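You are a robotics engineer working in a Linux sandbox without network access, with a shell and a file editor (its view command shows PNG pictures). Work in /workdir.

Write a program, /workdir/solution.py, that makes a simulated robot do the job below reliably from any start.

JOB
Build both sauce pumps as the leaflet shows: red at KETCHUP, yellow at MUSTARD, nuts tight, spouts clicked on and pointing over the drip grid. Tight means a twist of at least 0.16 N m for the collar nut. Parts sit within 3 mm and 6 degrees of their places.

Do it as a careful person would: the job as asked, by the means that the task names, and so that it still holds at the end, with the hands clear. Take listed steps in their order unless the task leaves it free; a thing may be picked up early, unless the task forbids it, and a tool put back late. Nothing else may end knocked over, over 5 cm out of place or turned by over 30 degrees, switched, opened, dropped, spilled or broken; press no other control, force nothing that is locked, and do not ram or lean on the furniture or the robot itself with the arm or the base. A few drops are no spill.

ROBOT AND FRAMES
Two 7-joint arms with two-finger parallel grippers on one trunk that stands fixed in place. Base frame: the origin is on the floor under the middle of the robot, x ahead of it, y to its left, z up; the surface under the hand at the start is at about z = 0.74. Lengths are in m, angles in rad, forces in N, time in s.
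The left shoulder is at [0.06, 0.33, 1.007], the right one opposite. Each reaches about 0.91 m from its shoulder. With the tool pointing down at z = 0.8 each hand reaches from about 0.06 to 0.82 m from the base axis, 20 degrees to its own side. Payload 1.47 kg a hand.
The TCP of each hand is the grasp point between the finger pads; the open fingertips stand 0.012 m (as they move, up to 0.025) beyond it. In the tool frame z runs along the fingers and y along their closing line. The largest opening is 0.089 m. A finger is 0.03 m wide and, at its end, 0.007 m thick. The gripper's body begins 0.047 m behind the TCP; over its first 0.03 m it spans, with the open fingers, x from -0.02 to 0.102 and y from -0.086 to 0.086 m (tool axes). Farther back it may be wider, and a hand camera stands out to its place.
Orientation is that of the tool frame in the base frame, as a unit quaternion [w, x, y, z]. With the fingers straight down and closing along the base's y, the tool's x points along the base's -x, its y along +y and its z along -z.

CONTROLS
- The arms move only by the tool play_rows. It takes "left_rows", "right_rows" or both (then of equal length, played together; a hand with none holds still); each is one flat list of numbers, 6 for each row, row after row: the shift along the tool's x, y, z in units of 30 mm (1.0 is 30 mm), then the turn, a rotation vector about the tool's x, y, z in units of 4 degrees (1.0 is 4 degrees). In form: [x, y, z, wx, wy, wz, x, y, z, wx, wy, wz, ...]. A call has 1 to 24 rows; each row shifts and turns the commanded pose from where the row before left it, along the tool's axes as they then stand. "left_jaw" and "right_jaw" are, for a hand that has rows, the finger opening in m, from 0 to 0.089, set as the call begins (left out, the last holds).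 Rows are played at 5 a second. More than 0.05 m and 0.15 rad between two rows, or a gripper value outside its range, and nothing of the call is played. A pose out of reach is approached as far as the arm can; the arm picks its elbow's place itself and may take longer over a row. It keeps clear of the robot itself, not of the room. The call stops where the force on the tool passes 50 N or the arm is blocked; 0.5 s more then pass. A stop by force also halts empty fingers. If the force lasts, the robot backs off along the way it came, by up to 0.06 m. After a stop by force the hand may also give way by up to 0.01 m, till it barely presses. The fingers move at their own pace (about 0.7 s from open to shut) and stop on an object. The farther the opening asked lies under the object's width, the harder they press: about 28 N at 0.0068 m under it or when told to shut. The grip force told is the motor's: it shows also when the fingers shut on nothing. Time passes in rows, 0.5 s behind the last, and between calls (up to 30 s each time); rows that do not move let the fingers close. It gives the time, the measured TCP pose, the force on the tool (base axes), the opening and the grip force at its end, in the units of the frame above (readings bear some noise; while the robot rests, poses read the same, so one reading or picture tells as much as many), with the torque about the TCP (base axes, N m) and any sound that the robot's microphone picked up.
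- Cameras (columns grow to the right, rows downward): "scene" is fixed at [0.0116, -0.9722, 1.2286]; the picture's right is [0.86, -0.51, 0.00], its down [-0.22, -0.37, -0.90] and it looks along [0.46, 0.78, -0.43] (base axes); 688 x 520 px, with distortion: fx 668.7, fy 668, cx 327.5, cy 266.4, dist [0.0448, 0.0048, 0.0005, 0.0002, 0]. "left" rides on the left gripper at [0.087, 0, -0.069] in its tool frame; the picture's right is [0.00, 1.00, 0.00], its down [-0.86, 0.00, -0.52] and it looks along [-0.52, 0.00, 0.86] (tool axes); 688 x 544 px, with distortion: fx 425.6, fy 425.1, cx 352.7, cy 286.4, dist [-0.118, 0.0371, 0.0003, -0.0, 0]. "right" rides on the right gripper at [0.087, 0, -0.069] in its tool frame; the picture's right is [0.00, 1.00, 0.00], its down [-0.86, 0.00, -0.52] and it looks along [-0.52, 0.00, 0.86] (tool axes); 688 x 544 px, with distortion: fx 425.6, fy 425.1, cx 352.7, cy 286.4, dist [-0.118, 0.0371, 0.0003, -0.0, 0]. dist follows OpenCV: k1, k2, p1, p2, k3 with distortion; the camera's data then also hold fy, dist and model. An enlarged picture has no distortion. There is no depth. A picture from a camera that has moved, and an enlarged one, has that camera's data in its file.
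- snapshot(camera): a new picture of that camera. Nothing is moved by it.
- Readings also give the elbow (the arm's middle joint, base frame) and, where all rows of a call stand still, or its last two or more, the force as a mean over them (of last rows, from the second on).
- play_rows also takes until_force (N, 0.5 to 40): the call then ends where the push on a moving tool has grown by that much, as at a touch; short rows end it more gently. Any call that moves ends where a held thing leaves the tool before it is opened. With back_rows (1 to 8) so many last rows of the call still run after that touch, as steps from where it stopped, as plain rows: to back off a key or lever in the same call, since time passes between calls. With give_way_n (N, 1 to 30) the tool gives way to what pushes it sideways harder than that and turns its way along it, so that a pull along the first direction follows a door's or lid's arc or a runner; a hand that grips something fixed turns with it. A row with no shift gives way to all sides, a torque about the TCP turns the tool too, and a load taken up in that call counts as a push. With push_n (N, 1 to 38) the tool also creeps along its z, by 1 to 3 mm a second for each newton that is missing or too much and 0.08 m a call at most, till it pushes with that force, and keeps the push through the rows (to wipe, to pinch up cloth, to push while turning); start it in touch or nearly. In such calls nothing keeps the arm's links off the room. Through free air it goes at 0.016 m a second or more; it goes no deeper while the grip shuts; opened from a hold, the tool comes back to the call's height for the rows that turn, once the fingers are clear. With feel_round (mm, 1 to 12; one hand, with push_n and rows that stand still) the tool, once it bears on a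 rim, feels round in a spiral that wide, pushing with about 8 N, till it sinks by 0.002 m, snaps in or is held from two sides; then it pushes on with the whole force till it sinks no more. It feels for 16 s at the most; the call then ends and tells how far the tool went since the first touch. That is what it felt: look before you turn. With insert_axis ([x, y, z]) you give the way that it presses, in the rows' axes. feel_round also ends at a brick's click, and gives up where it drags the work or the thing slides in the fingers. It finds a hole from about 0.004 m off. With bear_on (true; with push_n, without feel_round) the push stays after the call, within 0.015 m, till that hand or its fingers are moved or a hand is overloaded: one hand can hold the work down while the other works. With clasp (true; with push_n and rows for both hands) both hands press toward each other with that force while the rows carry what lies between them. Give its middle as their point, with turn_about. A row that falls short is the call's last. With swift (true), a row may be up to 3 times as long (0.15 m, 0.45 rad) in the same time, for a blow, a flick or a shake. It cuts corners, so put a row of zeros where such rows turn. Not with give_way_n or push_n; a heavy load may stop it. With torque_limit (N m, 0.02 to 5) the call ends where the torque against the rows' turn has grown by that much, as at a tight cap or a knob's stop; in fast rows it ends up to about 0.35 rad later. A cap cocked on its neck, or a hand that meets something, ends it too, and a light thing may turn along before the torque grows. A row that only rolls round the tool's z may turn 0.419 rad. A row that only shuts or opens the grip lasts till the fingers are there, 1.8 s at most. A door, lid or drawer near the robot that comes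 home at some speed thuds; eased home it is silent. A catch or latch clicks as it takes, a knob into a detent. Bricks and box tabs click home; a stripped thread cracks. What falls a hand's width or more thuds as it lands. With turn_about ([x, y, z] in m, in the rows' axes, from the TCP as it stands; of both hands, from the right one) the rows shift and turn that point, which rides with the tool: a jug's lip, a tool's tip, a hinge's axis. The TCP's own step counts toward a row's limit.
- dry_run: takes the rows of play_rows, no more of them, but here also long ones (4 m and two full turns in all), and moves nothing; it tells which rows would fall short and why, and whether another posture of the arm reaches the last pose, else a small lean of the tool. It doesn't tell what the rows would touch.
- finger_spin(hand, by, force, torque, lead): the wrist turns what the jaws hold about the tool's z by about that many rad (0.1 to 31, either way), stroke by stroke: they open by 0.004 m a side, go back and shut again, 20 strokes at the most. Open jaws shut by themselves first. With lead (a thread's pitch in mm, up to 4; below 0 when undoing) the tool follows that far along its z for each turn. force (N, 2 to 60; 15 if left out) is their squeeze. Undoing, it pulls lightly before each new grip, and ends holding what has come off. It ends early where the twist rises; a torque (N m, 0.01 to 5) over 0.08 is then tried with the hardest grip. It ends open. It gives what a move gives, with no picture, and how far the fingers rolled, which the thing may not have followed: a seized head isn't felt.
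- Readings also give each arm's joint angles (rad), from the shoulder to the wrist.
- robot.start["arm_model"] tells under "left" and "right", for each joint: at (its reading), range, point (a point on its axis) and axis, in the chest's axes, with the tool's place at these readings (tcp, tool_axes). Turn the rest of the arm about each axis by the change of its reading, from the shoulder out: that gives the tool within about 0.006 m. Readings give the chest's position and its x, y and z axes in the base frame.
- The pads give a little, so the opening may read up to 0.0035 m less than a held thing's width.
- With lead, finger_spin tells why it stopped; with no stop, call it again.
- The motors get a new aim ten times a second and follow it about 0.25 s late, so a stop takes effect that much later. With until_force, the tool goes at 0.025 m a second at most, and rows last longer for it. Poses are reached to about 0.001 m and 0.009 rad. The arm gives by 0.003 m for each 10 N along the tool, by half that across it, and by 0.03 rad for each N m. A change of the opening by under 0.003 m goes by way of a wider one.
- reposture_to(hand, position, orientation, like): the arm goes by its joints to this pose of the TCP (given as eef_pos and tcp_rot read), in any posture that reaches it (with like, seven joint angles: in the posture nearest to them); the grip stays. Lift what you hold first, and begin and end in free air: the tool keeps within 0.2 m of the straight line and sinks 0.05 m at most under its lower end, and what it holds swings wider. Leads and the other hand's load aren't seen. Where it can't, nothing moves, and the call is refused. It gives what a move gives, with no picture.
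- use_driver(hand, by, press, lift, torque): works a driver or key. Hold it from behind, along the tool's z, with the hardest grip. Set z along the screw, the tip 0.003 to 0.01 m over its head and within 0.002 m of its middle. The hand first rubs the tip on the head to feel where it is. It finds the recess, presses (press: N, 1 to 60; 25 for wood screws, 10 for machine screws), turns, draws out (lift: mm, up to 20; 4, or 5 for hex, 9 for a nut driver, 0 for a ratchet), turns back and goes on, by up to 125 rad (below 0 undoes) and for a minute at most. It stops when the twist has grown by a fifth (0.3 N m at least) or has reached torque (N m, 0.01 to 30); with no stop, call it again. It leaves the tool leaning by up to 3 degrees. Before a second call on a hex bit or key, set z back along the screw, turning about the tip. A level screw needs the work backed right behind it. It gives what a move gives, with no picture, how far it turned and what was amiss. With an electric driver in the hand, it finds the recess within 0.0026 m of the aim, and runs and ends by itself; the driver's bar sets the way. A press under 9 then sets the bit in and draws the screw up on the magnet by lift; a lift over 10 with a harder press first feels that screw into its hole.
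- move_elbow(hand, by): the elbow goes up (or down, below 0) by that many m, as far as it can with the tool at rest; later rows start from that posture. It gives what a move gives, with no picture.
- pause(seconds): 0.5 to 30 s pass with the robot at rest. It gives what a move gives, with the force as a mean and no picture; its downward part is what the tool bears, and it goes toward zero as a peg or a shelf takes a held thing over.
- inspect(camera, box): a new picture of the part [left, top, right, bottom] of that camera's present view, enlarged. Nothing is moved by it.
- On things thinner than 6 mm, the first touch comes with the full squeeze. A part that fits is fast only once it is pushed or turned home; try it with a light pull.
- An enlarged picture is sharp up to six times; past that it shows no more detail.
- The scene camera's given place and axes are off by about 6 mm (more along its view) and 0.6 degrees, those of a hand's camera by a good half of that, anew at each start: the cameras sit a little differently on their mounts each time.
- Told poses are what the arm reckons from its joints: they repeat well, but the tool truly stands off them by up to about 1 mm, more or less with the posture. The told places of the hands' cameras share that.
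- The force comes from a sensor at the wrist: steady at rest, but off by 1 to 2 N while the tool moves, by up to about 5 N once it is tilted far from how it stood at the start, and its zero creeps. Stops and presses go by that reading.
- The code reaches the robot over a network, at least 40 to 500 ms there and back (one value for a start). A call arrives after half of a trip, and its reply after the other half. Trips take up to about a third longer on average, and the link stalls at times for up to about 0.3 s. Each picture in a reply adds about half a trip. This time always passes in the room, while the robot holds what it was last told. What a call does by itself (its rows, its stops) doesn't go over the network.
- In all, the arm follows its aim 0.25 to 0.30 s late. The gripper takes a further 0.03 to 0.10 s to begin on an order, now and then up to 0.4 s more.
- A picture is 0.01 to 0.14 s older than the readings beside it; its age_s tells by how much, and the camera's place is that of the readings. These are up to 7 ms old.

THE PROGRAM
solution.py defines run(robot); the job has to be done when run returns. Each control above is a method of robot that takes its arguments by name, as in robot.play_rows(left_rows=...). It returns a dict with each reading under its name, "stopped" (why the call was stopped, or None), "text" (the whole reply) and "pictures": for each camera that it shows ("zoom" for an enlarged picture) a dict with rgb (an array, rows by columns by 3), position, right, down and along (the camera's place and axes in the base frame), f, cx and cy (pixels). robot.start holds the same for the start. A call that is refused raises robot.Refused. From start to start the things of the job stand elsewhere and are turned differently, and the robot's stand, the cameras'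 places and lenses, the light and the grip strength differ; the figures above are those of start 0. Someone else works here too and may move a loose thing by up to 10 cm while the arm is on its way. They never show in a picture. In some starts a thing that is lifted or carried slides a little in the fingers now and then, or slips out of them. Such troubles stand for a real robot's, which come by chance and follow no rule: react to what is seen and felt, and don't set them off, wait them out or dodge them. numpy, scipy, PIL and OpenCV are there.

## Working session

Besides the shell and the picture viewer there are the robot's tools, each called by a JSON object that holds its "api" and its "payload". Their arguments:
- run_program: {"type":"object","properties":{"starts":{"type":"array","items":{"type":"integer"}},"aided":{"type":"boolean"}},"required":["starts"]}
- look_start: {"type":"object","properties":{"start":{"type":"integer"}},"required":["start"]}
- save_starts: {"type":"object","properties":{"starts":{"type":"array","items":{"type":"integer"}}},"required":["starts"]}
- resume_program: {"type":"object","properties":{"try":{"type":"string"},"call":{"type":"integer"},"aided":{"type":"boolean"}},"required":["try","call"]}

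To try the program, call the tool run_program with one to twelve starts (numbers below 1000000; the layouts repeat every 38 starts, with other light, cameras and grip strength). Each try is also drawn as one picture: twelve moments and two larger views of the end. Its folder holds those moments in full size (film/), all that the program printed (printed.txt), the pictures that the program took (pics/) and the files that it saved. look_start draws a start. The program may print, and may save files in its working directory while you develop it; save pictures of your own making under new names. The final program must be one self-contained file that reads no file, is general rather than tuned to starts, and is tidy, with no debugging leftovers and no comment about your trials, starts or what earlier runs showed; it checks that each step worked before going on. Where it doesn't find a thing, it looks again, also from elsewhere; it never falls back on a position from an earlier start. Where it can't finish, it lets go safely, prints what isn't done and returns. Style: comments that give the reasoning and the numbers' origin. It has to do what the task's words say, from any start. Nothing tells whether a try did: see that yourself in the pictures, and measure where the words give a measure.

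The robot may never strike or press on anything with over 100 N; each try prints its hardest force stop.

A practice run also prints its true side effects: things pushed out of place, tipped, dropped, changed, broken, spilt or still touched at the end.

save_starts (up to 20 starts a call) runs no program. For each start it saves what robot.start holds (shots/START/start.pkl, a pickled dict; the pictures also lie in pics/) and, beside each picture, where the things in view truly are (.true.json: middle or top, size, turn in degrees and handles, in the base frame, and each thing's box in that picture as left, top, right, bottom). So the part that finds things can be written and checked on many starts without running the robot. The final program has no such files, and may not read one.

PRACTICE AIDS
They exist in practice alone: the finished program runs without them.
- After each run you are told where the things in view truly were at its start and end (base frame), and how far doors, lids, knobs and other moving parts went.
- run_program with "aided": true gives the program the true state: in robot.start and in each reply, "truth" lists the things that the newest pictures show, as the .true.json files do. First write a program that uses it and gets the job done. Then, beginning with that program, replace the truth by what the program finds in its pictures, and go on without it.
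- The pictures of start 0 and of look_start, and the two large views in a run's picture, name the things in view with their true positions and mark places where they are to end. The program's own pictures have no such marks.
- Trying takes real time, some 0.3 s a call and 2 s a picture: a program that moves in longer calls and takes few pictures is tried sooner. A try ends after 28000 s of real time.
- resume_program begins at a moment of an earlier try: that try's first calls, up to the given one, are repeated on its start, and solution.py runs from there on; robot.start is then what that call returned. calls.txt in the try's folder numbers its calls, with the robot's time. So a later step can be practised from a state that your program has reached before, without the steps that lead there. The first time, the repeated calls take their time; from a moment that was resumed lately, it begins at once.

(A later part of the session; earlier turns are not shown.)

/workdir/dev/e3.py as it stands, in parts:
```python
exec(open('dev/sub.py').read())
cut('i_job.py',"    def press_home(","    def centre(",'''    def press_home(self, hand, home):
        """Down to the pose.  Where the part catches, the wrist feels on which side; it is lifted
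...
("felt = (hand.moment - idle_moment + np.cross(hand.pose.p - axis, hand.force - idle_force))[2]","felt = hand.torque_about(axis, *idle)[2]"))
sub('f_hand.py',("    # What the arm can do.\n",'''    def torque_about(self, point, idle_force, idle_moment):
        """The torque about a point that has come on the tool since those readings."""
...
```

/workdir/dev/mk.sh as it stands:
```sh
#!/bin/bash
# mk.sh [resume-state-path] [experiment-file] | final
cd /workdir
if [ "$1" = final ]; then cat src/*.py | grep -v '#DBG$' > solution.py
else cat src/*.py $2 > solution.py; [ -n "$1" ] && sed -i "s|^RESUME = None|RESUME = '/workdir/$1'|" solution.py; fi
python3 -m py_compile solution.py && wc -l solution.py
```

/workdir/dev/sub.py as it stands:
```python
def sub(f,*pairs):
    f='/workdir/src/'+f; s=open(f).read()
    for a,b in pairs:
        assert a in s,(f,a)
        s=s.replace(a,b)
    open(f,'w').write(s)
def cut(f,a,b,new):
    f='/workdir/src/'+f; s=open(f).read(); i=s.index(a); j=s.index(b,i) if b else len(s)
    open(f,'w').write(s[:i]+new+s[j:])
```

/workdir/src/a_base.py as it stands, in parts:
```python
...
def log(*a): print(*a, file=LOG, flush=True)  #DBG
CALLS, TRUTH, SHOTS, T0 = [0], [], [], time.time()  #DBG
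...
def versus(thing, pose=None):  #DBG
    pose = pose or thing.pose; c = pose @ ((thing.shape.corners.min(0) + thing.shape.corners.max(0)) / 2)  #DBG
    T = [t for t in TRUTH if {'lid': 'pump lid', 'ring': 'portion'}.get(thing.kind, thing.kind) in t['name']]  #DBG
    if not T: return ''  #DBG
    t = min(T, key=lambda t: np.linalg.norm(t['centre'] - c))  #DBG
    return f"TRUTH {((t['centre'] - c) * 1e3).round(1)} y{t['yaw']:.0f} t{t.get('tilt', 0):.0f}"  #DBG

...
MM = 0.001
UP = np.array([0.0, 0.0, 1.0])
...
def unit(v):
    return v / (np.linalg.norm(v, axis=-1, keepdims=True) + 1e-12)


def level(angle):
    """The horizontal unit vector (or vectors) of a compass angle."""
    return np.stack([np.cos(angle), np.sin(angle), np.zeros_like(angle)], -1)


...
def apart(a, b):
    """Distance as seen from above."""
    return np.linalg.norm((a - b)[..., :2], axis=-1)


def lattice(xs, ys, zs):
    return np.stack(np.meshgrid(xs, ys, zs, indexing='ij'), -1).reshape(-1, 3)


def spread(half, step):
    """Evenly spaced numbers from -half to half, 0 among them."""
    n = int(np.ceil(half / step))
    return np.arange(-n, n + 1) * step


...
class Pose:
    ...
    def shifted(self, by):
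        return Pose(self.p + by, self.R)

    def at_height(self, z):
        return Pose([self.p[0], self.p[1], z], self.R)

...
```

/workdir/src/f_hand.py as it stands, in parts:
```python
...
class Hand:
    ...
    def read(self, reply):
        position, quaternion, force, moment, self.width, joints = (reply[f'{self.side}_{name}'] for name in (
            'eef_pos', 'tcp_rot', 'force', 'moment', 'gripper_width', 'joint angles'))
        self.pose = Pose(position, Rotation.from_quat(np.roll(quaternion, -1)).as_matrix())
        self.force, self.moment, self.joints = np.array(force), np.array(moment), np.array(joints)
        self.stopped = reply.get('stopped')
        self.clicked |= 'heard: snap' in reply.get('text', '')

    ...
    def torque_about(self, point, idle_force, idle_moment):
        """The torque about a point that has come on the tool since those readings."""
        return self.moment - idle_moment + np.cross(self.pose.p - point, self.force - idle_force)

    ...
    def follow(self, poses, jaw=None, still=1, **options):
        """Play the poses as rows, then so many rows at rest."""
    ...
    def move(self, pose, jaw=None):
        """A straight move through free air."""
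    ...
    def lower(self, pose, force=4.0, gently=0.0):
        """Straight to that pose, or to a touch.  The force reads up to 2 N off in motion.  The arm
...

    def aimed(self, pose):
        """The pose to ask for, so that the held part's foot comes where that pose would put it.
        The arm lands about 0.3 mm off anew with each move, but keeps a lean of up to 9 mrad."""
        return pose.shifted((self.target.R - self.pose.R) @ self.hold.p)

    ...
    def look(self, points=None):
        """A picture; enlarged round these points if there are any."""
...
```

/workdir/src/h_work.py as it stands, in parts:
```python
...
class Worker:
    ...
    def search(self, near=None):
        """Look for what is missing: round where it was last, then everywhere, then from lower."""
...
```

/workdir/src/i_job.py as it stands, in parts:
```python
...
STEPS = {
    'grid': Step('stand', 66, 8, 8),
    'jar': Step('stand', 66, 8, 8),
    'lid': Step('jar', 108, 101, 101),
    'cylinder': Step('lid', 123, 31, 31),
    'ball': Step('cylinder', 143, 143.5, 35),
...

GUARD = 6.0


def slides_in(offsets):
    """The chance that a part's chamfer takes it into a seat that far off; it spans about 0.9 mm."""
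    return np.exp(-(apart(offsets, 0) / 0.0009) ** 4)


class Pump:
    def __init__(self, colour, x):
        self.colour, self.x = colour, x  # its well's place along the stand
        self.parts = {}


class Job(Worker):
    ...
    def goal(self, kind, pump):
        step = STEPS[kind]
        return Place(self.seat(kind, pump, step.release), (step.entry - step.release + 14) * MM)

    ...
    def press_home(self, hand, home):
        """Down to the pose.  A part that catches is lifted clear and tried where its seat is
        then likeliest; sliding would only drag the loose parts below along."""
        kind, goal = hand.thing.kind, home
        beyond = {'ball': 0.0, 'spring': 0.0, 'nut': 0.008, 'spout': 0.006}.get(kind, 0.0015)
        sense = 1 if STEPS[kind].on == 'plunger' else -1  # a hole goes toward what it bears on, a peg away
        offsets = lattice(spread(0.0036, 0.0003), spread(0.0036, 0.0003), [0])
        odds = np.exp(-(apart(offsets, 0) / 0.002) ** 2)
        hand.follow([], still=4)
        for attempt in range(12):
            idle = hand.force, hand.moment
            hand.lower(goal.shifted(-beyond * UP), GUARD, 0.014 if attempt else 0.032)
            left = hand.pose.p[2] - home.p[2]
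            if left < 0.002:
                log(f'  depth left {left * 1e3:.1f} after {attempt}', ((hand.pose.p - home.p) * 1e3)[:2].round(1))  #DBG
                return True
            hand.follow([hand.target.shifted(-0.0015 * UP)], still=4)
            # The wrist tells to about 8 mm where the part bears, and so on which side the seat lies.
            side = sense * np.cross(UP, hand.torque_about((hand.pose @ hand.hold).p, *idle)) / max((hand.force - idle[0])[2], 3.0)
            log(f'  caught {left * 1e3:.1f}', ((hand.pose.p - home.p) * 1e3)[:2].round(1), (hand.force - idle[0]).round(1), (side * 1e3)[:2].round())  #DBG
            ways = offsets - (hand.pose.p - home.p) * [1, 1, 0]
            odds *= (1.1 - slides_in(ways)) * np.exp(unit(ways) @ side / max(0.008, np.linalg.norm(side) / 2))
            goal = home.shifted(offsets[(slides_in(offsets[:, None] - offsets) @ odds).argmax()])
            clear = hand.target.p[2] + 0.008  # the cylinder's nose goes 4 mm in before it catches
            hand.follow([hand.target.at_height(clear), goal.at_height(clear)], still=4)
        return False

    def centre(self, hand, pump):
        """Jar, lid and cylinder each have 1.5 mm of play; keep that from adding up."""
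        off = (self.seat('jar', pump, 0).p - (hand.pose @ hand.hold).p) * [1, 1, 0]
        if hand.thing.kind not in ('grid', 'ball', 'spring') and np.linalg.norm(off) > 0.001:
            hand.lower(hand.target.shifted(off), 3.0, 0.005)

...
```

{"api": "resume_program", "payload": {"try": "028_start4", "call": 302, "aided": true}}

```text
start 4: the program ran to its end; ended at 1116 s after 258 calls; force stops 0; side effects: none; picture: runs/031_start4/film.png
truly, at the start (base frame, m): sauce pump stand middle [0.65, -0.159, 0.773], turned -90.0 degrees; drip grid middle [0.498, -0.435, 0.753], turned -90.0 degrees; red sauce jar middle [0.725, 0.215, 0.794], turned -90.0 degrees; pump lid middle [0.725, 0.095, 0.755], turned -90.0 degrees; pump cylinder middle [0.611, 0.358, 0.796], turned -81.0 degrees; valve ball middle [0.791, -0.026, 0.748], turned 66.0 degrees; return spring middle [0.499, -0.066, 0.767], turned -38.0 degrees; red-tipped plunger middle [0.63, 0.182, 0.794], turned -90.0 degrees; portion ring middle [0.826, 0.022, 0.747], turned -133.0 degrees; yellow sauce jar middle [0.725, -0.495, 0.794], turned -90.0 degrees; pump lid middle [0.725, -0.375, 0.755], turned -90.0 degrees; pump cylinder middle [0.448, -0.232, 0.796], turned -119.0 degrees; valve ball middle [0.575, -0.465, 0.752], turned 130.0 degrees; return spring middle [0.822, -0.5, 0.767], turned -95.0 degrees; yellow-tipped plunger middle [0.63, -0.462, 0.794], turned -90.0 degrees; portion ring middle [0.718, -0.641, 0.747], turned 127.0 degrees
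truly, at the end (base frame, m): sauce pump stand middle [0.65, -0.159, 0.773], turned -90.0 degrees; drip grid middle [0.59, -0.16, 0.757], turned -90.0 degrees; red sauce jar middle [0.68, -0.097, 0.798], turned -136.0 degrees; pump lid middle [0.68, -0.098, 0.852], turned -105.0 degrees; pump cylinder middle [0.611, 0.358, 0.796], turned -81.0 degrees; valve ball middle [0.679, -0.098, 0.783], turned 63.0 degrees; return spring middle [0.508, -0.103, 0.767], turned -42.0 degrees; red-tipped plunger middle [0.63, 0.182, 0.794], turned -90.0 degrees; portion ring middle [0.826, 0.022, 0.747], turned -133.0 degrees; yellow sauce jar middle [0.681, -0.219, 0.798], turned -16.0 degrees; pump lid middle [0.68, -0.219, 0.852], turned -74.0 degrees; pump cylinder middle [0.679, -0.098, 0.827], turned -118.0 degrees; valve ball middle [0.575, -0.465, 0.752], turned 130.0 degrees; return spring middle [0.822, -0.5, 0.767], turned -95.0 degrees; yellow-tipped plunger middle [0.63, -0.462, 0.794], turned -90.0 degrees; portion ring middle [0.718, -0.641, 0.747], turned 127.0 degrees
spring of the red pump: the spring does not go in
Not done: gave up on the spring of the red pump.
```

```bash
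cd /workdir; grep -E 'XX|caught|depth left|  now|above|measure' runs/031_start4/log.txt | head -120 | cut -c1-140
```

```text
  measure cylinder c306 share 0.84 pale [447.4 -232.5 740.0 y0.0 t0.0] moved [-0.3  0.   0. ] TRUTH [0.6 0.5 0.3] y-119 t0
  measure lid c317 share 0.91 pale [678.8 -97.6 841.0 y-89.4 t0.0] moved [ 0.2  0.3 -0. ] TRUTH [0.2 0.6 0. ] y-105 t0
  above [678.4 -97.3 876.5 y15.5 t0.2] TRUTH [ 0.5 -0.6 -0.2] y-119 t0
XX cylinder [-0.9043 -0.427   0.    ]
  caught 22.0 [-0.3  0.5] [0.1 0.1 3.1] [ 4. 14.]
  caught 22.0 [0.5 1.7] [0.  0.  3.1] [-0.  7.]
  caught 26.0 [-0.5  2.4] [ 0.3 -0.1  2.9] [22. -4.]
  caught 26.1 [1.1 2.4] [ 0.  -0.1  2.9] [-0. -4.]
  caught 22.1 [1.9 1. ] [-0.1 -0.1  3.5] [-9.  2.]
  caught 21.8 [0.5 1.2] [ 0.  -0.6  3.2] [ -3. -48.]
  caught 22.4 [ 0.7 -0.2] [-0.2  0.   3.1] [-24.  16.]
  caught 21.8 [-0.4  0.8] [0.1 0.1 3.4] [ 3. 15.]
  caught 25.9 [-0.6  2.3] [ 0.1 -0.4  3.1] [ 10. -38.]
  depth left -2.1 after 9 [0.3 0.8]
  now TRUTH [ 0.8 -0.5 -0.3] y-119 t1
XX cylinder [1.3985 0.5425 0.    ]
  caught 22.1 [-0.2 -0.4] [ 0.1 -0.1  3.1] [7. 6.]
  caught 26.1 [0.6 0.7] [-0.1 -0.3  3. ] [ -8. -16.]
  caught 26.1 [ 1.1 -1.3] [-0.2 -0.1  3.1] [-24.  -1.]
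  caught 22.0 [-0.2 -0.8] [ 0.1 -0.1  2.7] [ 7. -1.]
  caught 22.2 [ 0.5 -0.2] [-0.2  0.2  3.2] [-27.  30.]
  caught 22.1 [-0.9  0.4] [-0.2 -0.3  3. ] [-12. -26.]
  caught 22.1 [-2.2 -0.6] [0.3 0.  3.2] [21. 16.]
  depth left -1.8 after 7 [-0.8 -0.2]
  now TRUTH [ 0.9 -1.3 -0.3] y-119 t1
XX cylinder [1.1717 1.862  0.    ]
  caught 26.1 [0.2 0. ] [ 0.2 -0.4  2.9] [ 18. -40.]
  caught 22.2 [ 0.3 -1.2] [-0.3 -0.2  3. ] [-26. -12.]
  depth left -1.6 after 2 [-0.3 -2. ]
  now TRUTH [ 0.5 -1.1  0.8] y-119 t1
XX last cylinder [1.8736 0.6996 0.    ]
  caught 88.0 [-0.5  0.2] [-0.3  0.   2.8] [-29.   0.]
  depth left 0.3 after 1 [-1.3 -0. ]
  measure cylinder c410 share 0.94 pale [678.9 -98.1 771.0 y-89.4 t0.0] moved [ 0.2 -0.5  0. ] TRUTH [ 0.1 -0.9  0.3] y-119 t0
  measure ball c419 share 0.94 mirror [490.3 59.1 744.0 y60.0 t0.0] moved [ 0.3 -0.9 -0. ] TRUTH [ 0.7 -0.1  0. ] y111 t1
  measure cylinder c427 share 0.96 pale [678.9 -98.4 771.0 y-89.4 t0.0] moved [-0.  -0.2  0. ] TRUTH [ 0.1 -0.6  0.3] y-119 t0
  above [678.9 -98.2 896.3 y15.7 t0.1] TRUTH [ 1.1 -0.8  0.7] y37 t0
XX last ball [-0.  0.  0.]
  depth left -0.1 after 0 [-0.1  0.2]
  measure spring c441 share 0.91 any [499.0 -65.9 740.0 y-0.0 t0.0] moved [ 0.3  0.7 -0. ] TRUTH [ 0.  -0.1  0. ] y-38 t0
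  measure cylinder c449 share 0.95 pale [678.9 -98.4 771.0 y-89.4 t0.0] moved [-0. -0.  0.] TRUTH [1.1 0.4 0.3] y-119 t0
  above [678.5 -98.8 896.6 y15.5 t0.2] TRUTH [ 0.4 -1.3  0.4] y-53 t0
XX spring [-0.9841  0.1774  0.    ]
  caught 25.8 [ 0.2 -0.1] [0.3 0.1 2.6] [23.  5.]
  caught 25.6 [1.3 0.3] [-0.3 -0.5  3.5] [ 6. -6.]
  caught 25.6 [ 1.8 -0.4] [ 0.  -0.2  3.4] [35. 14.]
  caught 25.5 [ 2.5 -0.1] [0.3 0.1 2.4] [ 9. 12.]
  depth left -0.4 after 4 [2.8 1.7]
  now TRUTH [-1.1 -0.8  1.1] y-55 t3
XX spring [ 1.324 -0.705  0.   ]
  caught 25.7 [0.1 0.3] [-0.9 -0.4  3.4] [-34.  -2.]
  caught 25.5 [-1.2  0.5] [-0.3 -0.1  3.1] [ 1. 14.]
  caught 25.4 [-0.8  1. ] [-0.7 -0.1  3.2] [-10.  20.]
  caught 25.5 [-1.4  1.8] [-0.3 -0.3  3.8] [ 6. -7.]
  caught 25.5 [-0.7  2.7] [-0.4 -0.4  3.2] [  5. -17.]
  caught 25.1 [-0.9  1.8] [-0.3  0.   3.3] [-2.  3.]
  caught 25.6 [-2.5  0.8] [-0.5  0.1  3.1] [-10.  28.]
  caught 25.6 [-2.1  1.5] [-0.5 -0.3  3.5] [-3.  3.]
  caught 25.6 [-2.5  2.4] [-0.4 -0.2  3.2] [-4. -7.]
  caught 25.6 [-3.4  1.9] [-0.4 -0.5  3. ] [ -8. -37.]
  caught 25.5 [-2.8  0.3] [-0.7  0.1  3. ] [-31.  19.]
  caught 25.5 [-2.9  1.4] [-0.5 -0.1  3. ] [-0.  1.]
  now TRUTH [-1.2 -0.8  0.4] y-56 t4
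XX last spring [-1.9237  0.5473  0.    ]
  caught 31.9 [-0.1 -0. ] [-0.6 -0.5  3.2] [ -5. -22.]
  caught 32.1 [-0.8 -1.3] [-0.5 -0.1  3. ] [-13.  18.]
  caught 32.2 [-1.1 -0.5] [-0.4 -0.2  2.8] [2. 2.]
  caught 32.1 [-2.   0.1] [-0.3 -0.1  3.2] [26.  7.]
  caught 32.1 [-1.   1.1] [-0.7 -0.1  2.9] [-14.   1.]
  caught 32.1 [-1.3  0.8] [-0.1  0.   3.1] [24. -0.]
  caught 32.1 [ 0.6 -0.6] [-0.5 -0.5  2.9] [-20. -14.]
  caught 32.2 [-0.9 -0.6] [-0.6  0.   2.8] [-15.  23.]
  caught 32.1 [-0.9  0.5] [-0.4 -0.2  2.9] [ -1. -11.]
  caught 32.0 [-0.9 -1.1] [-0.2 -0.3  2.9] [ 6. -3.]
  caught 32.1 [-1.6 -0.1] [-0.5  0.   3.1] [ 3. 10.]
  caught 32.3 [-2.3  1.8] [-0.6  0.   3.2] [-5. 12.]
```

```bash
cd /workdir; cat > /tmp/e.py <<'EOF'
exec(open('dev/sub.py').read())
sub('i_job.py', ('GUARD = 6.0\n', ''), ("GUARD, 0.014", "6.0 if kind in ('grid', 'jar', 'lid') else 3.0, 0.014"),
('''            hand.follow([hand.target.shifted(-0.0015 * UP)], still=4)
''', '''            if kind == 'cylinder' and 0.086 < left < 0.09 and attempt % 3 < 2:
                # Its narrower nose, 4 mm long, is in the loose lid.  An inward spiral draws that to its middle.
                log(f'  stir {left * 1e3:.1f}', ((hand.pose.p - home.p) * 1e3)[:2].round(1))  #DBG
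                middle = goal.at_height(hand.target.p[2] + 0.0015)
                spiral = np.linspace(0.003, 0.0013, 36)[:, None] * level(np.arange(36) * np.pi / 6)
                hand.follow([middle] + [middle.shifted(s) for s in spiral] + [middle], still=4)
                continue
            hand.follow([hand.target.shifted(-0.0015 * UP)], still=4)
'''))
EOF
python3 /tmp/e.py
cat > dev/x1.py <<'EOF'

real_press = Job.press_home
chance = np.random.default_rng(1)
def press_home(self, hand, home):
    kind = hand.thing.kind
    top = hand.target
    for size in (1, 1.5, 1.5, 2, 1.5, 1, 2.5, 1.5):
        off = size * MM * level(chance.uniform(0, 7)); log('XX', kind, off * 1e3)
        hand.move(top.shifted(off))
        real_press(self, hand, home.shifted(off))
        hand.move(hand.target.at_height(top.p[2]))
        hand.look(np.array([hand.pose.p, hand.pose.p - 0.08 * UP]))
        log('  now', versus(hand.thing, hand.pose @ hand.hold), [t['centre'] for t in TRUTH if 'pump lid' in t['name']])
        if CALLS[0] > 480: break
    raise ValueError
Job.press_home = press_home
EOF
dev/mk.sh runs/028_start4/state302.pkl dev/x1.py
```

```text
1877 solution.py
```

{"api": "resume_program", "payload": {"try": "028_start4", "call": 302, "aided": true}}

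```text
start 4: the program ran to its end; ended at 1037 s after 210 calls; force stops 0; side effects: sauce cylinder red is still touched; picture: runs/032_start4/film.png
truly, at the start (base frame, m): sauce pump stand middle [0.65, -0.159, 0.773], turned -90.0 degrees; drip grid middle [0.498, -0.435, 0.753], turned -90.0 degrees; red sauce jar middle [0.725, 0.215, 0.794], turned -90.0 degrees; pump lid middle [0.725, 0.095, 0.755], turned -90.0 degrees; pump cylinder middle [0.611, 0.358, 0.796], turned -81.0 degrees; valve ball middle [0.791, -0.026, 0.748], turned 66.0 degrees; return spring middle [0.499, -0.066, 0.767], turned -38.0 degrees; red-tipped plunger middle [0.63, 0.182, 0.794], turned -90.0 degrees; portion ring middle [0.826, 0.022, 0.747], turned -133.0 degrees; yellow sauce jar middle [0.725, -0.495, 0.794], turned -90.0 degrees; pump lid middle [0.725, -0.375, 0.755], turned -90.0 degrees; pump cylinder middle [0.448, -0.232, 0.796], turned -119.0 degrees; valve ball middle [0.575, -0.465, 0.752], turned 130.0 degrees; return spring middle [0.822, -0.5, 0.767], turned -95.0 degrees; yellow-tipped plunger middle [0.63, -0.462, 0.794], turned -90.0 degrees; portion ring middle [0.718, -0.641, 0.747], turned 127.0 degrees
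truly, at the end (base frame, m): sauce pump stand middle [0.65, -0.159, 0.773], turned -90.0 degrees; drip grid middle [0.59, -0.16, 0.757], turned -90.0 degrees; red sauce jar middle [0.68, -0.098, 0.798], turned -136.0 degrees; pump lid middle [0.68, -0.098, 0.852], turned -109.0 degrees; pump cylinder middle [0.679, -0.1, 0.933], turned -107.0 degrees; valve ball middle [0.491, 0.059, 0.752], turned 111.0 degrees; return spring middle [0.499, -0.066, 0.767], turned -38.0 degrees; red-tipped plunger middle [0.63, 0.182, 0.794], turned -90.0 degrees; portion ring middle [0.826, 0.022, 0.747], turned -133.0 degrees; yellow sauce jar middle [0.681, -0.219, 0.798], turned -16.0 degrees; pump lid middle [0.68, -0.219, 0.852], turned -74.0 degrees; pump cylinder middle [0.448, -0.232, 0.796], turned -119.0 degrees; valve ball middle [0.575, -0.465, 0.752], turned 130.0 degrees; return spring middle [0.822, -0.5, 0.767], turned -95.0 degrees; yellow-tipped plunger middle [0.63, -0.462, 0.794], turned -90.0 degrees; portion ring middle [0.718, -0.641, 0.747], turned 127.0 degrees
```

```bash
cd /workdir; grep -E 'XX|caught|depth left|  now|above|stir' runs/032_start4/log.txt | head -120 | cut -c1-140
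```

```text
  above [679.3 -98.2 877.1 y-29.6 t0.0] TRUTH [0.7 0.1 0.2] y-110 t1
XX cylinder [-0.9043 -0.427   0.    ]
  caught 75.3 [ 0.9 -0.9] [-0.2  0.2 -0.2] [-22.  19.]
  caught 75.5 [-0.5  0.7] [ 0.1 -0.1  2.9] [  8. -24.]
  caught 75.5 [ 0.4 -0.4] [ 0.3 -0.2  3.1] [13. -8.]
  caught 75.7 [-0.5 -0.9] [ 0.1 -0.2  3.3] [ 14. -17.]
  depth left -0.1 after 4 [ 1.2 -1.9]
  now TRUTH [0.2 0.  1. ] y-110 t1 [[0.679, -0.099, 0.852], [0.68, -0.219, 0.852]]
XX cylinder [1.3985 0.5425 0.    ]
  caught 91.5 [ 0.4 -0.3] [0.2 0.2 2.8] [ 3. 18.]
  caught 91.7 [0.3 1.2] [0.  0.  2.8] [-3. -0.]
  caught 91.6 [-0.7  1.1] [-0.3 -0.3  2.7] [-36. -26.]
  caught 91.5 [-1.3  0. ] [-0.1 -0.3  2.9] [-20. -26.]
  caught 91.5 [-2.3 -0.5] [ 0.1 -0.1  3. ] [  5. -18.]
  caught 75.5 [-1.4 -1.6] [-0.1 -0.1  0.1] [-4. -1.]
  caught 75.4 [-2.2 -1.6] [0.1 0.2 2.8] [18.  5.]
  caught 75.5 [-1.7 -0.7] [ 0.2 -0.1  3. ] [ 13. -21.]
  caught 75.7 [-0.2 -2.7] [0.2 0.  2.8] [-7. 17.]
  depth left -0.0 after 9 [-0.7 -2.1]
  now TRUTH [0.5 0.6 0.7] y-110 t1 [[0.679, -0.098, 0.852], [0.68, -0.219, 0.852]]
XX cylinder [0.7989 1.2695 0.    ]
  caught 91.6 [ 0.6 -0.7] [ 0.3 -0.3  2.9] [ 20. -26.]
  caught 91.7 [ 1.5 -1.8] [-0.1 -0.3  3. ] [-14. -30.]
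  caught 87.1 [ 1.1 -2.7] [-0.1  0.2  0.2] [-8. 15.]
  depth left 0.6 after 3 [ 0.3 -2.2]
  now TRUTH [0.1 0.4 0.9] y-109 t1 [[0.679, -0.098, 0.852], [0.68, -0.219, 0.852]]
XX cylinder [1.8736 0.6996 0.    ]
  stir 87.8 [ 0.2 -0.7]
  depth left -0.4 after 1 [ 1.1 -0.4]
  now TRUTH [0.1 0.3 0.6] y-109 t1 [[0.681, -0.097, 0.852], [0.68, -0.219, 0.852]]
XX cylinder [-0.8618  1.2277  0.    ]
  caught 91.3 [1.1 0.1] [-0.1  0.1  2.9] [-17.  11.]
  caught 91.5 [-0.9  0.6] [0.3 0.  3. ] [20.  3.]
  caught 91.4 [0.5 0.7] [0.5 0.  2.9] [36.  3.]
  caught 91.5 [1.3 1.1] [ 0.  -0.4  2.9] [ -9. -41.]
  caught 91.6 [-0.1  0.1] [0.2 0.1 2.9] [ 9. 18.]
  caught 91.5 [1.8 0.4] [0.3 0.1 2.9] [14. -2.]
  caught 91.7 [2.5 0.4] [ 0.2 -0.2  2.8] [  6. -22.]
  caught 75.3 [ 3.1 -0.5] [0.2 0.  2.6] [ 3. -7.]
  caught 75.3 [ 2.3 -1.1] [0.2 0.  2.9] [ 9. 10.]
  caught 75.8 [ 3.2 -1.2] [0.3 0.  2.9] [17. -3.]
  caught 75.8 [ 3.4 -0.7] [-0.1  0.   2.9] [-37. -10.]
  caught 75.8 [ 3.5 -2.3] [ 0.  -0.1  3.1] [-19.   5.]
  now TRUTH [-0.7 -0.2  0.7] y-108 t1 [[0.68, -0.097, 0.852], [0.68, -0.219, 0.852]]
XX cylinder [-0.9841  0.1774  0.    ]
  caught 91.5 [0.9 0. ] [0.1 0.  2.9] [  8. -20.]
  caught 91.5 [ 0.8 -1.9] [0.2 0.  3. ] [13.  3.]
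  caught 87.5 [ 2.3 -0.9] [0.1 0.3 2.9] [ 5. 16.]
  depth left -0.0 after 3 [ 3.4 -0.8]
  now TRUTH [-0.9  0.   0.2] y-108 t1 [[0.68, -0.097, 0.852], [0.68, -0.219, 0.852]]
XX cylinder [ 2.2067 -1.1749  0.    ]
  caught 91.7 [ 1.2 -0.8] [0.1 0.  3. ] [12. -3.]
  caught 91.8 [ 2.1 -0.6] [0.1 0.  3. ] [ 2. -7.]
  caught 91.7 [ 2.3 -1.8] [0.1 0.1 2.9] [2. 4.]
  caught 91.7 [ 3.3 -0.9] [-0.2 -0.1  3.1] [-24.  -8.]
  caught 91.7 [ 0.7 -2.3] [-0.2 -0.1  2.5] [-28. -11.]
  caught 91.7 [ 0.1 -2. ] [ 0.  -0.1  2.6] [-13. -11.]
  caught 91.6 [-0.8 -2.8] [0.2 0.2 2.8] [ 9. 15.]
  caught 91.6 [-1.5 -1.8] [0.  0.1 2.8] [-6.  4.]
  caught 91.4 [-2.1 -0.6] [-0.1  0.   2.9] [-14.  -3.]
  caught 91.5 [-2.4 -1.6] [0.  0.2 3.2] [ 1. 11.]
  caught 91.5 [-2.8  0.1] [0.2 0.  2.8] [16. -4.]
  caught 91.5 [-1.2 -0.2] [ 0.3 -0.6  2.6] [-3. -6.]
  now TRUTH [0.9 0.  0.6] y-107 t0 [[0.68, -0.098, 0.852], [0.68, -0.219, 0.852]]
```

```bash
cd /workdir; grep -m3 -h 'changed by' runs/0[01]*/printed.txt runs/0[01]*/log.txt 2>/dev/null | cut -c1-500 | head -4; awk '/^XX/{n++} n==2' runs/032_start4/log.txt | grep -v '^  [a-z]' | cut -c1-110 | head -24;  awk '/^XX/{n++} n==4' runs/032_start4/log.txt | cut -c1-110 | head -24; tail -5 runs/032_start4/calls.txt | cut -c1-300
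```

```text
35.7 touch r [ 0.4204 -0.1796  0.7524] err [ 0.4  0.4 12.4] [ 0.  0. -1.] w 0.0888 0.1 f [ 0.1 -0.1  0.2] m [0.01 0.02 0.  ] q [ 0.33  0.2   0.06  2.54 -0.03  0.4  -1.15] stopped in row 1 (right hand): the force on the tool changed by as much as was asked; the commanded pose now lies on the row's line, as far along as the tool got stopped in row 1 (right hand): the force on the tool changed by as much as was asked; the commanded pose now lies on the row's line, as far along as the tool got
43.1 touch r [ 0.4196 -0.1805  0.7613] err [-0.4 -0.5 21.3] [0. 0. 0.] w 0.06 0.2 f [-0.2 -0.1  1.6] m [-0.02  0.01  0.  ] q [ 0.32  0.17  0.07  2.54 -0.03  0.43 -1.15] stopped in row 1 (right hand): the force on the tool changed by as much as was asked; the commanded pose now lies on the row's line, as far along as the tool got stopped in row 1 (right hand): the force on the tool changed by as much as was asked; the commanded pose now lies on the row's line, as far along as the tool got
49.5 touch r [ 0.4201 -0.1801  0.765 ] err [ 0.1 -0.1 25. ] [0. 0. 0.] w 0.03 0.1 f [0.3 0.1 0.5] m [-0.01  0.05 -0.01] q [ 0.32  0.16  0.08  2.54 -0.03  0.44 -1.15] stopped in row 1 (right hand): the force on the tool changed by as much as was asked; the commanded pose now lies on the row's line, as far along as the tool got stopped in row 1 (right hand): the force on the tool changed by as much as was asked; the commanded pose now lies on the row's line, as far along as the tool got
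33.0 lower r [0.4383 0.0172 0.7897] err [ 0.4  0.2 16.7] [ 4. -1. -5.] w 0.0321 27.6 f [ 0.  -0.1  0.6] m [0.02 0.14 0.03] q [ 0.7   0.4   0.04  2.07 -0.03  0.67 -0.77] stopped in row 3 (right hand): the force on the tool changed by as much as was asked; the commanded pose now lies on the row's line, as far along as the tool got stopped in row 3 (right hand): the force on the tool changed by as much as was asked; the commanded pose now lies on the row's line, as far along as the tool got
XX cylinder [1.3985 0.5425 0.    ]
    c349 660.9 l play rows=2 [680.0 -97.6 1006.0 y-29.5 t25.8] w31.6 f [ 0.4  0.  -1.1] mz0.00 q3=0.0 q7=0.1
    c350 662.5 l play rows=4 [680.0 -97.5 1006.3 y-29.5 t25.8] w31.6 f [ 0.4  0.  -0.9] mz0.00 q3=0.0 q7=0.1
    c351 667.2 l play rows=24 force=3.0 [680.3 -97.6 991.8 y-29.5 t25.9] w31.6 f [0.6 0.1 0.3] mz0.00 q3=0.0 q
    c352 669.1 l play rows=5 [680.2 -97.6 991.8 y-29.5 t25.9] w31.6 f [0.6 0.2 1.9] mz-0.01 q3=0.0 q7=0.1
    c353 671.2 l play rows=6 [679.8 -95.7 998.6 y-29.5 t25.8] w31.6 f [ 0.4  0.2 -1.2] mz0.00 q3=0.0 q7=0.1
    c354 674.2 l play rows=24 force=3.0 [680.2 -96.0 992.0 y-29.5 t25.9] w31.6 f [0.7 0.2 0.1] mz-0.01 q3=0.0 
    c355 676.1 l play rows=5 [680.1 -96.1 992.0 y-29.5 t25.9] w31.6 f [0.4 0.2 1.6] mz0.00 q3=0.0 q7=0.1
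    c356 678.2 l play rows=6 [678.7 -96.0 998.5 y-29.5 t25.8] w31.6 f [ 0.7  0.3 -1.2] mz-0.02 q3=0.0 q7=0.1
    c357 681.2 l play rows=24 force=3.0 [679.1 -96.2 991.9 y-29.5 t25.9] w31.6 f [ 0.6 -0.1  0. ] mz0.00 q3=0.
    c358 683.1 l play rows=5 [679.1 -96.2 991.9 y-29.5 t25.9] w31.6 f [0.4 0.  1.5] mz0.01 q3=0.0 q7=0.1
    c359 685.2 l play rows=6 [678.3 -96.9 998.2 y-29.5 t25.8] w31.6 f [ 0.5  0.2 -1.2] mz-0.01 q3=0.0 q7=0.1
    c360 688.2 l play rows=24 force=3.0 [678.6 -97.3 991.8 y-29.5 t25.9] w31.6 f [ 0.4 -0.1  0. ] mz0.01 q3=0.
    c361 690.1 l play rows=5 [678.5 -97.3 991.8 y-29.5 t25.9] w31.6 f [ 0.4 -0.1  1.7] mz0.01 q3=0.0 q7=0.1
    c362 692.2 l play rows=6 [677.6 -98.1 998.2 y-29.5 t25.8] w31.6 f [ 0.6  0.2 -1.3] mz-0.01 q3=0.0 q7=0.1
    c363 695.2 l play rows=24 force=3.0 [677.6 -97.9 991.8 y-29.5 t25.8] w31.6 f [0.8 0.2 0.1] mz-0.01 q3=0.0 
    c364 697.1 l play rows=5 [677.5 -97.8 991.8 y-29.5 t25.9] w31.6 f [0.7 0.1 1.7] mz0.00 q3=0.0 q7=0.1
    c365 699.2 l play rows=6 [678.0 -98.5 998.1 y-29.5 t25.8] w31.6 f [ 0.4  0.3 -1.1] mz-0.01 q3=0.0 q7=0.1
    c366 703.4 l play rows=24 force=3.0 [678.7 -99.0 975.8 y-29.5 t25.9] w31.6 f [0.6 0.2 0. ] mz0.00 q3=0.0 q
    c367 705.3 l play rows=5 [678.4 -98.9 973.9 y-29.5 t25.8] w31.6 f [ 0.3  0.2 -1. ] mz0.01 q3=0.0 q7=0.2
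    c368 707.4 l play rows=6 [677.2 -98.7 982.3 y-29.5 t25.9] w31.6 f [ 0.8 -0.2 -0.7] mz0.01 q3=0.0 q7=0.2
    c369 710.4 l play rows=24 force=3.0 [677.7 -98.9 975.7 y-29.5 t25.9] w31.6 f [ 0.8 -0.1  0.3] mz0.01 q3=0.
    c370 712.3 l play rows=5 [677.6 -98.9 975.7 y-29.5 t25.9] w31.6 f [0.9 0.  2.1] mz0.00 q3=0.0 q7=0.2
    c371 714.4 l play rows=6 [678.3 -98.0 982.3 y-29.5 t25.8] w31.6 f [ 0.3  0.1 -1.3] mz0.00 q3=0.0 q7=0.1
XX cylinder [1.8736 0.6996 0.    ]
    c401 782.2 l play rows=2 [680.3 -97.8 1005.3 y-29.5 t25.8] w31.6 f [ 0.6 -0.1 -1.3] mz0.01 q3=0.1 q7=0.1
    c402 783.8 l play rows=4 [680.3 -97.9 1005.5 y-29.5 t25.8] w31.6 f [ 0.6  0.  -1.2] mz0.00 q3=0.1 q7=0.1
    c403 789.1 l play rows=24 force=3.0 [680.5 -97.9 988.1 y-29.5 t25.9] w31.6 f [0.6 0.  0. ] mz0.00 q3=0.0 q
  stir 87.8 [ 0.2 -0.7]
    c404 794.8 l play rows=24 [681.7 -98.4 988.9 y-29.5 t25.8] w31.6 f [ 0.6  0.3 -1.3] mz-0.02 q3=0.1 q7=0.1
    c405 799.2 l play rows=18 [680.7 -97.2 989.2 y-29.5 t25.8] w31.6 f [ 0.4  0.2 -1.2] mz-0.01 q3=0.1 q7=0.1
    c406 804.9 l play rows=24 force=3.0 [681.4 -97.3 923.0 y-29.5 t25.8] w31.6 f [ 0.2  0.1 -1.5] mz0.01 q3=0.
    c407 807.0 l play rows=6 force=3.0 [681.4 -97.6 899.9 y-29.5 t25.9] w31.6 f [ 0.2  0.1 -0.4] mz0.00 q3=0.0
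  depth left -0.4 after 1 [ 1.1 -0.4]
    c408 808.8 l play rows=4 [681.3 -97.4 1006.4 y-29.5 t25.8] w31.6 f [ 0.4  0.1 -1.5] mz0.00 q3=0.1 q7=0.1
  now TRUTH [0.1 0.3 0.6] y-109 t1 [[0.681, -0.097, 0.852], [0.68, -0.219, 0.852]]
508 1032.9 s play_rows
509 1034.1 s play_rows
510 1035.5 s pause
511 1035.8 s inspect
512 1037.3 s pause
```

```bash
cd /workdir; cat > /tmp/e.py <<'EOF'
exec(open('dev/sub.py').read())
cut('i_job.py', 'def slides_in', 'class Pump:', '')
cut('i_job.py', '    def press_home(self', '    def centre(self', '''    def press_home(self, hand, home):
        """Down to the pose.  A part that catches is lifted clear and tried where its seat is
        then likeliest; sliding would only drag the loose parts below along."""
        kind, goal = hand.thing.kind, home
        beyond = {'ball': 0.0, 'spring': 0.0, 'nut': 0.008, 'spout': 0.006}.get(kind, 0.0015)
        guard = 6.0 if kind in ('grid', 'jar', 'lid') else 3.0  # more would tip a tall part in the fingers
        play = 0.0018 if kind == 'cylinder' else 0.0009          # from how far off a part finds its way in
        sense = 1 if STEPS[kind].on == 'plunger' else -1        # a hole goes toward what it bears on, a peg away
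        offsets = lattice(spread(0.0036, 0.0003), spread(0.0036, 0.0003), [0])
        odds, finds = np.exp(-(apart(offsets, 0) / 0.002) ** 2), np.exp(-(apart(offsets[:, None], offsets) / play) ** 4)
        hand.follow([], still=4)
        for attempt in range(12):
            idle = hand.force, hand.moment
            hand.lower(goal.shifted(-beyond * UP), guard, 0.016 if attempt else 0.032)
            left = hand.pose.p[2] - home.p[2]
            if left < 0.002:
                log(f'  depth left {left * 1e3:.1f} after {attempt}', ((hand.pose.p - home.p) * 1e3)[:2].round(1))  #DBG
                return True
            if kind == 'cylinder' and left < 0.09:
                # It is inside the loose lid with its narrow nose, or with its body, and catches on a step there.
                log(f'  stir {left * 1e3:.1f}', ((hand.pose.p - home.p) * 1e3)[:2].round(1))  #DBG
                goal = hand.target.at_height(home.p[2])
                hand.stir(*((0.003, 0.0013) if left > 0.085 else (0.0017, 0.0002)))
                continue
            hand.follow([hand.target.shifted(-0.0015 * UP)], still=4)
            # The wrist tells to about 8 mm where the part bears, and so on which side the seat lies.
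            side = sense * np.cross(UP, hand.torque_about((hand.pose @ hand.hold).p, *idle)) / max((hand.force - idle[0])[2], 3.0)
            log(f'  caught {left * 1e3:.1f}', ((hand.pose.p - home.p) * 1e3)[:2].round(1), (hand.force - idle[0]).round(1), (side * 1e3)[:2].round())  #DBG
            ways = offsets - (hand.pose.p - home.p) * [1, 1, 0]
            odds *= (1.1 - finds[apart(ways, 0).argmin()]) * np.exp(unit(ways) @ side / max(0.012, np.linalg.norm(side) / 1.5))
            goal = home.shifted(offsets[(finds @ odds).argmax()])
            clear = hand.target.p[2] + 0.007
            hand.follow([hand.target.at_height(clear), goal.at_height(clear)], still=4)
        return False

''')
sub('f_hand.py', ('''    def aimed(self''', '''    def stir(self, first, last):
        """Rise off a touch and spiral inward between two radii.  That draws a loose ring round
        the held part to the spiral's middle, whatever the play between them."""
        middle = self.target.shifted(0.0015 * UP)
        spiral = np.linspace(first, last, 36)[:, None] * level(np.arange(36) * np.pi / 6)
        self.follow([middle] + [middle.shifted(s) for s in spiral] + [middle], still=4)

    def aimed(self'''))
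EOF
python3 /tmp/e.py
sed -i 's/for size in (1, 1.5, 1.5, 2, 1.5, 1, 2.5, 1.5)/for size in (1, 1, 0.5, 1, 1.5, 1, 1, 1.5, 1, 1)/; s/> 480/> 430/' dev/x1.py
python3 - <<'EOF'
s=open('/workdir/dev/x1.py').read()
s=s.replace("        hand.move(top.shifted(off))\n","        hand.move(top.shifted(off)); miss = (top.shifted(off).p - hand.pose.p) * [1, 1, 0]; hand.target = hand.target.shifted(-miss); hand.move(top.shifted(off))\n")
open('/workdir/dev/x1.py','w').write(s)
EOF
dev/mk.sh runs/028_start4/state302.pkl dev/x1.py
```

```text
1880 solution.py
```

{"api": "resume_program", "payload": {"try": "028_start4", "call": 302, "aided": true}}

```text
start 4: the program ran to its end; ended at 950 s after 145 calls; force stops 0; side effects: sauce cylinder red is still touched; picture: runs/033_start4/film.png
truly, at the start (base frame, m): sauce pump stand middle [0.65, -0.159, 0.773], turned -90.0 degrees; drip grid middle [0.498, -0.435, 0.753], turned -90.0 degrees; red sauce jar middle [0.725, 0.215, 0.794], turned -90.0 degrees; pump lid middle [0.725, 0.095, 0.755], turned -90.0 degrees; pump cylinder middle [0.611, 0.358, 0.796], turned -81.0 degrees; valve ball middle [0.791, -0.026, 0.748], turned 66.0 degrees; return spring middle [0.499, -0.066, 0.767], turned -38.0 degrees; red-tipped plunger middle [0.63, 0.182, 0.794], turned -90.0 degrees; portion ring middle [0.826, 0.022, 0.747], turned -133.0 degrees; yellow sauce jar middle [0.725, -0.495, 0.794], turned -90.0 degrees; pump lid middle [0.725, -0.375, 0.755], turned -90.0 degrees; pump cylinder middle [0.448, -0.232, 0.796], turned -119.0 degrees; valve ball middle [0.575, -0.465, 0.752], turned 130.0 degrees; return spring middle [0.822, -0.5, 0.767], turned -95.0 degrees; yellow-tipped plunger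 middle [0.63, -0.462, 0.794], turned -90.0 degrees; portion ring middle [0.718, -0.641, 0.747], turned 127.0 degrees
truly, at the end (base frame, m): sauce pump stand middle [0.65, -0.159, 0.773], turned -90.0 degrees; drip grid middle [0.59, -0.16, 0.757], turned -90.0 degrees; red sauce jar middle [0.68, -0.098, 0.798], turned -136.0 degrees; pump lid middle [0.681, -0.098, 0.852], turned -109.0 degrees; pump cylinder middle [0.681, -0.097, 0.933], turned -108.0 degrees; valve ball middle [0.491, 0.059, 0.752], turned 111.0 degrees; return spring middle [0.499, -0.066, 0.767], turned -38.0 degrees; red-tipped plunger middle [0.63, 0.182, 0.794], turned -90.0 degrees; portion ring middle [0.826, 0.022, 0.747], turned -133.0 degrees; yellow sauce jar middle [0.681, -0.219, 0.798], turned -16.0 degrees; pump lid middle [0.68, -0.219, 0.852], turned -74.0 degrees; pump cylinder middle [0.448, -0.232, 0.796], turned -119.0 degrees; valve ball middle [0.575, -0.465, 0.752], turned 130.0 degrees; return spring middle [0.822, -0.5, 0.767], turned -95.0 degrees; yellow-tipped plunger middle [0.63, -0.462, 0.794], turned -90.0 degrees; portion ring middle [0.718, -0.641, 0.747], turned 127.0 degrees
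```

```bash
cd /workdir; grep -E 'XX|caught|depth left|  now|above|stir' runs/033_start4/log.txt | head -120 | cut -c1-140
```

```text
  above [677.6 -98.1 876.3 y-29.5 t0.3] TRUTH [1.  0.1 0. ] y-110 t0
XX cylinder [-0.9043 -0.427   0.    ]
  stir 88.0 [-1.  -0.3]
  depth left 0.1 after 1 [-0.2 -0. ]
  now TRUTH [0.3 0.5 0.5] y-110 t0 [[0.678, -0.097, 0.852], [0.68, -0.219, 0.852]]
XX cylinder [0.9323 0.3617 0.    ]
  caught 91.8 [-0.1 -0. ] [0.1 0.3 2.8] [ 2. 22.]
  caught 92.0 [0.2 1.7] [-0.1 -0.1  3. ] [-14. -15.]
  caught 92.0 [-1.4  0.6] [0.2 0.  2.8] [ 6. -7.]
  caught 92.0 [ 0.4 -0.3] [-0.1 -0.1  2.7] [-17.  -1.]
  caught 91.8 [-1.8 -1.2] [-0.2  0.1  2.5] [-21.  14.]
  caught 91.9 [-1.9  0.6] [-0.3 -0.4  2.7] [-32. -31.]
  stir 75.9 [-3.3 -0.7]
  stir 75.7 [-2.4 -0.9]
  depth left -0.4 after 8 [-2.3 -1.6]
  now TRUTH [ 0.4 -0.   0. ] y-110 t0 [[0.679, -0.099, 0.852], [0.68, -0.219, 0.852]]
XX cylinder [0.2663 0.4232 0.    ]
  caught 91.9 [-0.1  0. ] [-0.1  0.3  2.8] [-14.  23.]
  caught 91.9 [-1.1  1.6] [ 0.  -0.4  3. ] [ 17. -24.]
  caught 91.9 [1.  1.3] [ 0.1 -0.2  3.1] [  2. -15.]
  stir 75.9 [-0.5 -1.1]
  stir 75.8 [-0.3 -1.7]
  stir 75.8 [-1.1 -1.9]
  stir 75.9 [-0.7 -2.2]
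  depth left -0.2 after 7 [ 0.4 -2.1]
  now TRUTH [0.6 0.3 0.3] y-109 t0 [[0.68, -0.1, 0.852], [0.68, -0.219, 0.852]]
XX cylinder [0.9368 0.3498 0.    ]
  stir 88.0 [-0.5  0.2]
  depth left -0.1 after 1 [0.2 0.5]
  now TRUTH [ 0.1  0.4 -0. ] y-109 t0 [[0.68, -0.097, 0.852], [0.68, -0.219, 0.852]]
XX cylinder [-0.8618  1.2277  0.    ]
  caught 91.8 [-0.3 -0.3] [0.2 0.1 3.1] [13. 13.]
  stir 87.8 [0.6 0.8]
  depth left -0.1 after 2 [1.8 1.7]
  now TRUTH [0.3 0.3 0.8] y-109 t0 [[0.679, -0.096, 0.852], [0.68, -0.219, 0.852]]
XX cylinder [-0.9841  0.1774  0.    ]
  caught 91.9 [-0.8  0.2] [ 0.4 -0.3  2.8] [ 8. 13.]
  stir 87.6 [0.8 1.5]
  stir 75.8 [1.8 1.2]
  depth left -0.1 after 3 [2.5 0.3]
  now TRUTH [0.  0.  0.1] y-108 t0 [[0.681, -0.098, 0.852], [0.68, -0.219, 0.852]]
```

```bash
cd /workdir; cat > /tmp/e.py <<'EOF'
exec(open('dev/sub.py').read())
sub('i_job.py', ("play = 0.0018 if", "play = 0.0014 if"),
('''                # It is inside the loose lid with its narrow nose, or with its body, and catches on a step there.
''', '''                # It catches on a step inside the lid; 89.3 mm from home only its narrow nose is in there.
'''),
("hand.stir(*((0.003, 0.0013) if left > 0.085 else (0.0017, 0.0002)))", "hand.stir(goal.shifted(0.0893 * UP))"))
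cut('f_hand.py', '    def stir(self', '    def aimed(self', '''    def stir(self, middle):
        """Spiral inward.  That draws a loose ring round the held part to the spiral's middle,
        if the play between the two is 1 to 2.5 mm."""
        spiral = np.linspace(0.0027, 0.001, 36)[:, None] * level(np.arange(36) * np.pi / 6)
        self.follow([middle] + [middle.shifted(s) for s in spiral] + [middle], still=4)

''')
EOF
python3 /tmp/e.py; dev/mk.sh
for f in runs/02[2-8]*/log.txt; do n=$(grep -c -E 'w0\.[0-9] f.*left the tool' $f); s=$(grep -c '^STEP' $f); echo "$f drops=$n steps=$s"; grep -E -B0 'w0\.[0-9] f.*left the tool|slipped' $f | cut -c1-110; done; for f in runs/02[4-8]*/log.txt; do grep -E '  held' $f | python3 -c "
import sys,re
out=[]
for l in sys.stdin:
    m=re.search(r'held (.*?) c(\d+).*foot \[(.*?)\].*turn \[(.*?)\]',l); f=[float(x) for x in m[3].split()]
    if max(map(abs,f))>2.6: out.append(f'{m[1]}@{m[2]}:{f}')
print('$f'[5:-8],*out)"; done
```

```text
1863 solution.py
runs/022_start0/log.txt drops=0 steps=0
runs/022_start2/log.txt drops=0 steps=0
runs/022_start9/log.txt drops=0 steps=0
runs/023_start9/log.txt drops=0 steps=6
runs/024_start1/log.txt drops=0 steps=11
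runs/024_start11/log.txt drops=0 steps=1
runs/024_start13/log.txt drops=0 steps=15
runs/024_start14/log.txt drops=1 steps=1
    c170 424.9 r play rows=15 force=4.0 [539.9 -51.3 824.8 y3.0 t0.6] w0.0 f [-0.1  0.6 -0.7] mz-0.02 q3=0.0 q
SETBACK the grid slipped out of the fingers
runs/024_start17/log.txt drops=0 steps=15
runs/024_start3/log.txt drops=1 steps=6
SETBACK the cylinder slipped out of the fingers
    c343 591.0 l play rows=2 [719.3 277.5 907.9 y-0.1 t17.0] w0.0 f [0.3 0.1 0.8] mz0.01 q3=0.0 q7=0.1 stopped
runs/024_start5/log.txt drops=0 steps=9
runs/024_start9/log.txt drops=1 steps=1
    c101 161.9 r play rows=4 [427.9 -84.9 850.7 y118.2 t0.6] w0.0 f [-0.1  0.1  0.3] mz0.01 q3=0.2 q7=-1.5 sto
SETBACK the grid slipped out of the fingers
runs/025_start9/log.txt drops=0 steps=0
runs/026_start9/log.txt drops=0 steps=0
runs/027_start1/log.txt drops=0 steps=21
runs/027_start11/log.txt drops=0 steps=15
runs/027_start13/log.txt drops=1 steps=11
    c370 608.2 r play rows=5 [678.0 -65.2 984.9 y29.9 t0.2] w0.0 f [ 0.2 -0.1  0. ] mz-0.01 q3=0.0 q7=-0.1 sto
SETBACK the spring slipped out of the fingers
runs/027_start2/log.txt drops=0 steps=21
runs/028_start11/log.txt drops=0 steps=21
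runs/028_start4/log.txt drops=0 steps=21
runs/028_start6/log.txt drops=1 steps=1
    c115 233.5 r play rows=15 force=3.0 [523.9 -179.1 792.2 y0.5 t0.2] w0.0 f [ 0.  -0.2  0.2] mz0.00 q3=0.0 q
SETBACK the grid slipped out of the fingers
runs/028_start7/log.txt drops=0 steps=21
024_start1 spring@456:[-17.1, -0.2, 8.8]
024_start11
024_start13
024_start14
024_start17 spring@403:[-8.0, 0.0, 6.7]
024_start3 red jar@206:[0.5, -0.5, 5.8]
024_start5 ball@312:[-4.0, 0.0, 12.0] ball@321:[-8.5, 0.3, 11.1]
024_start9
025_start9
026_start9
027_start1 cylinder@309:[-7.6, -0.1, -6.5] ring@773:[-1.7, 0.4, 2.8] red spout@826:[2.6, 1.0, -3.9]
027_start11
027_start13
027_start2 cylinder@276:[-5.8, 0.2, -0.7] red plunger@421:[-5.2, -0.1, 2.2] red spout@801:[3.3, -0.6, -3.9] yellow spout@830:[3.6, 0.1, -4.2]
028_start11 red plunger@438:[3.7, 0.2, 5.0]
028_start4
028_start6 grid@88:[-2.8, 0.0, 3.7]
028_start7
```

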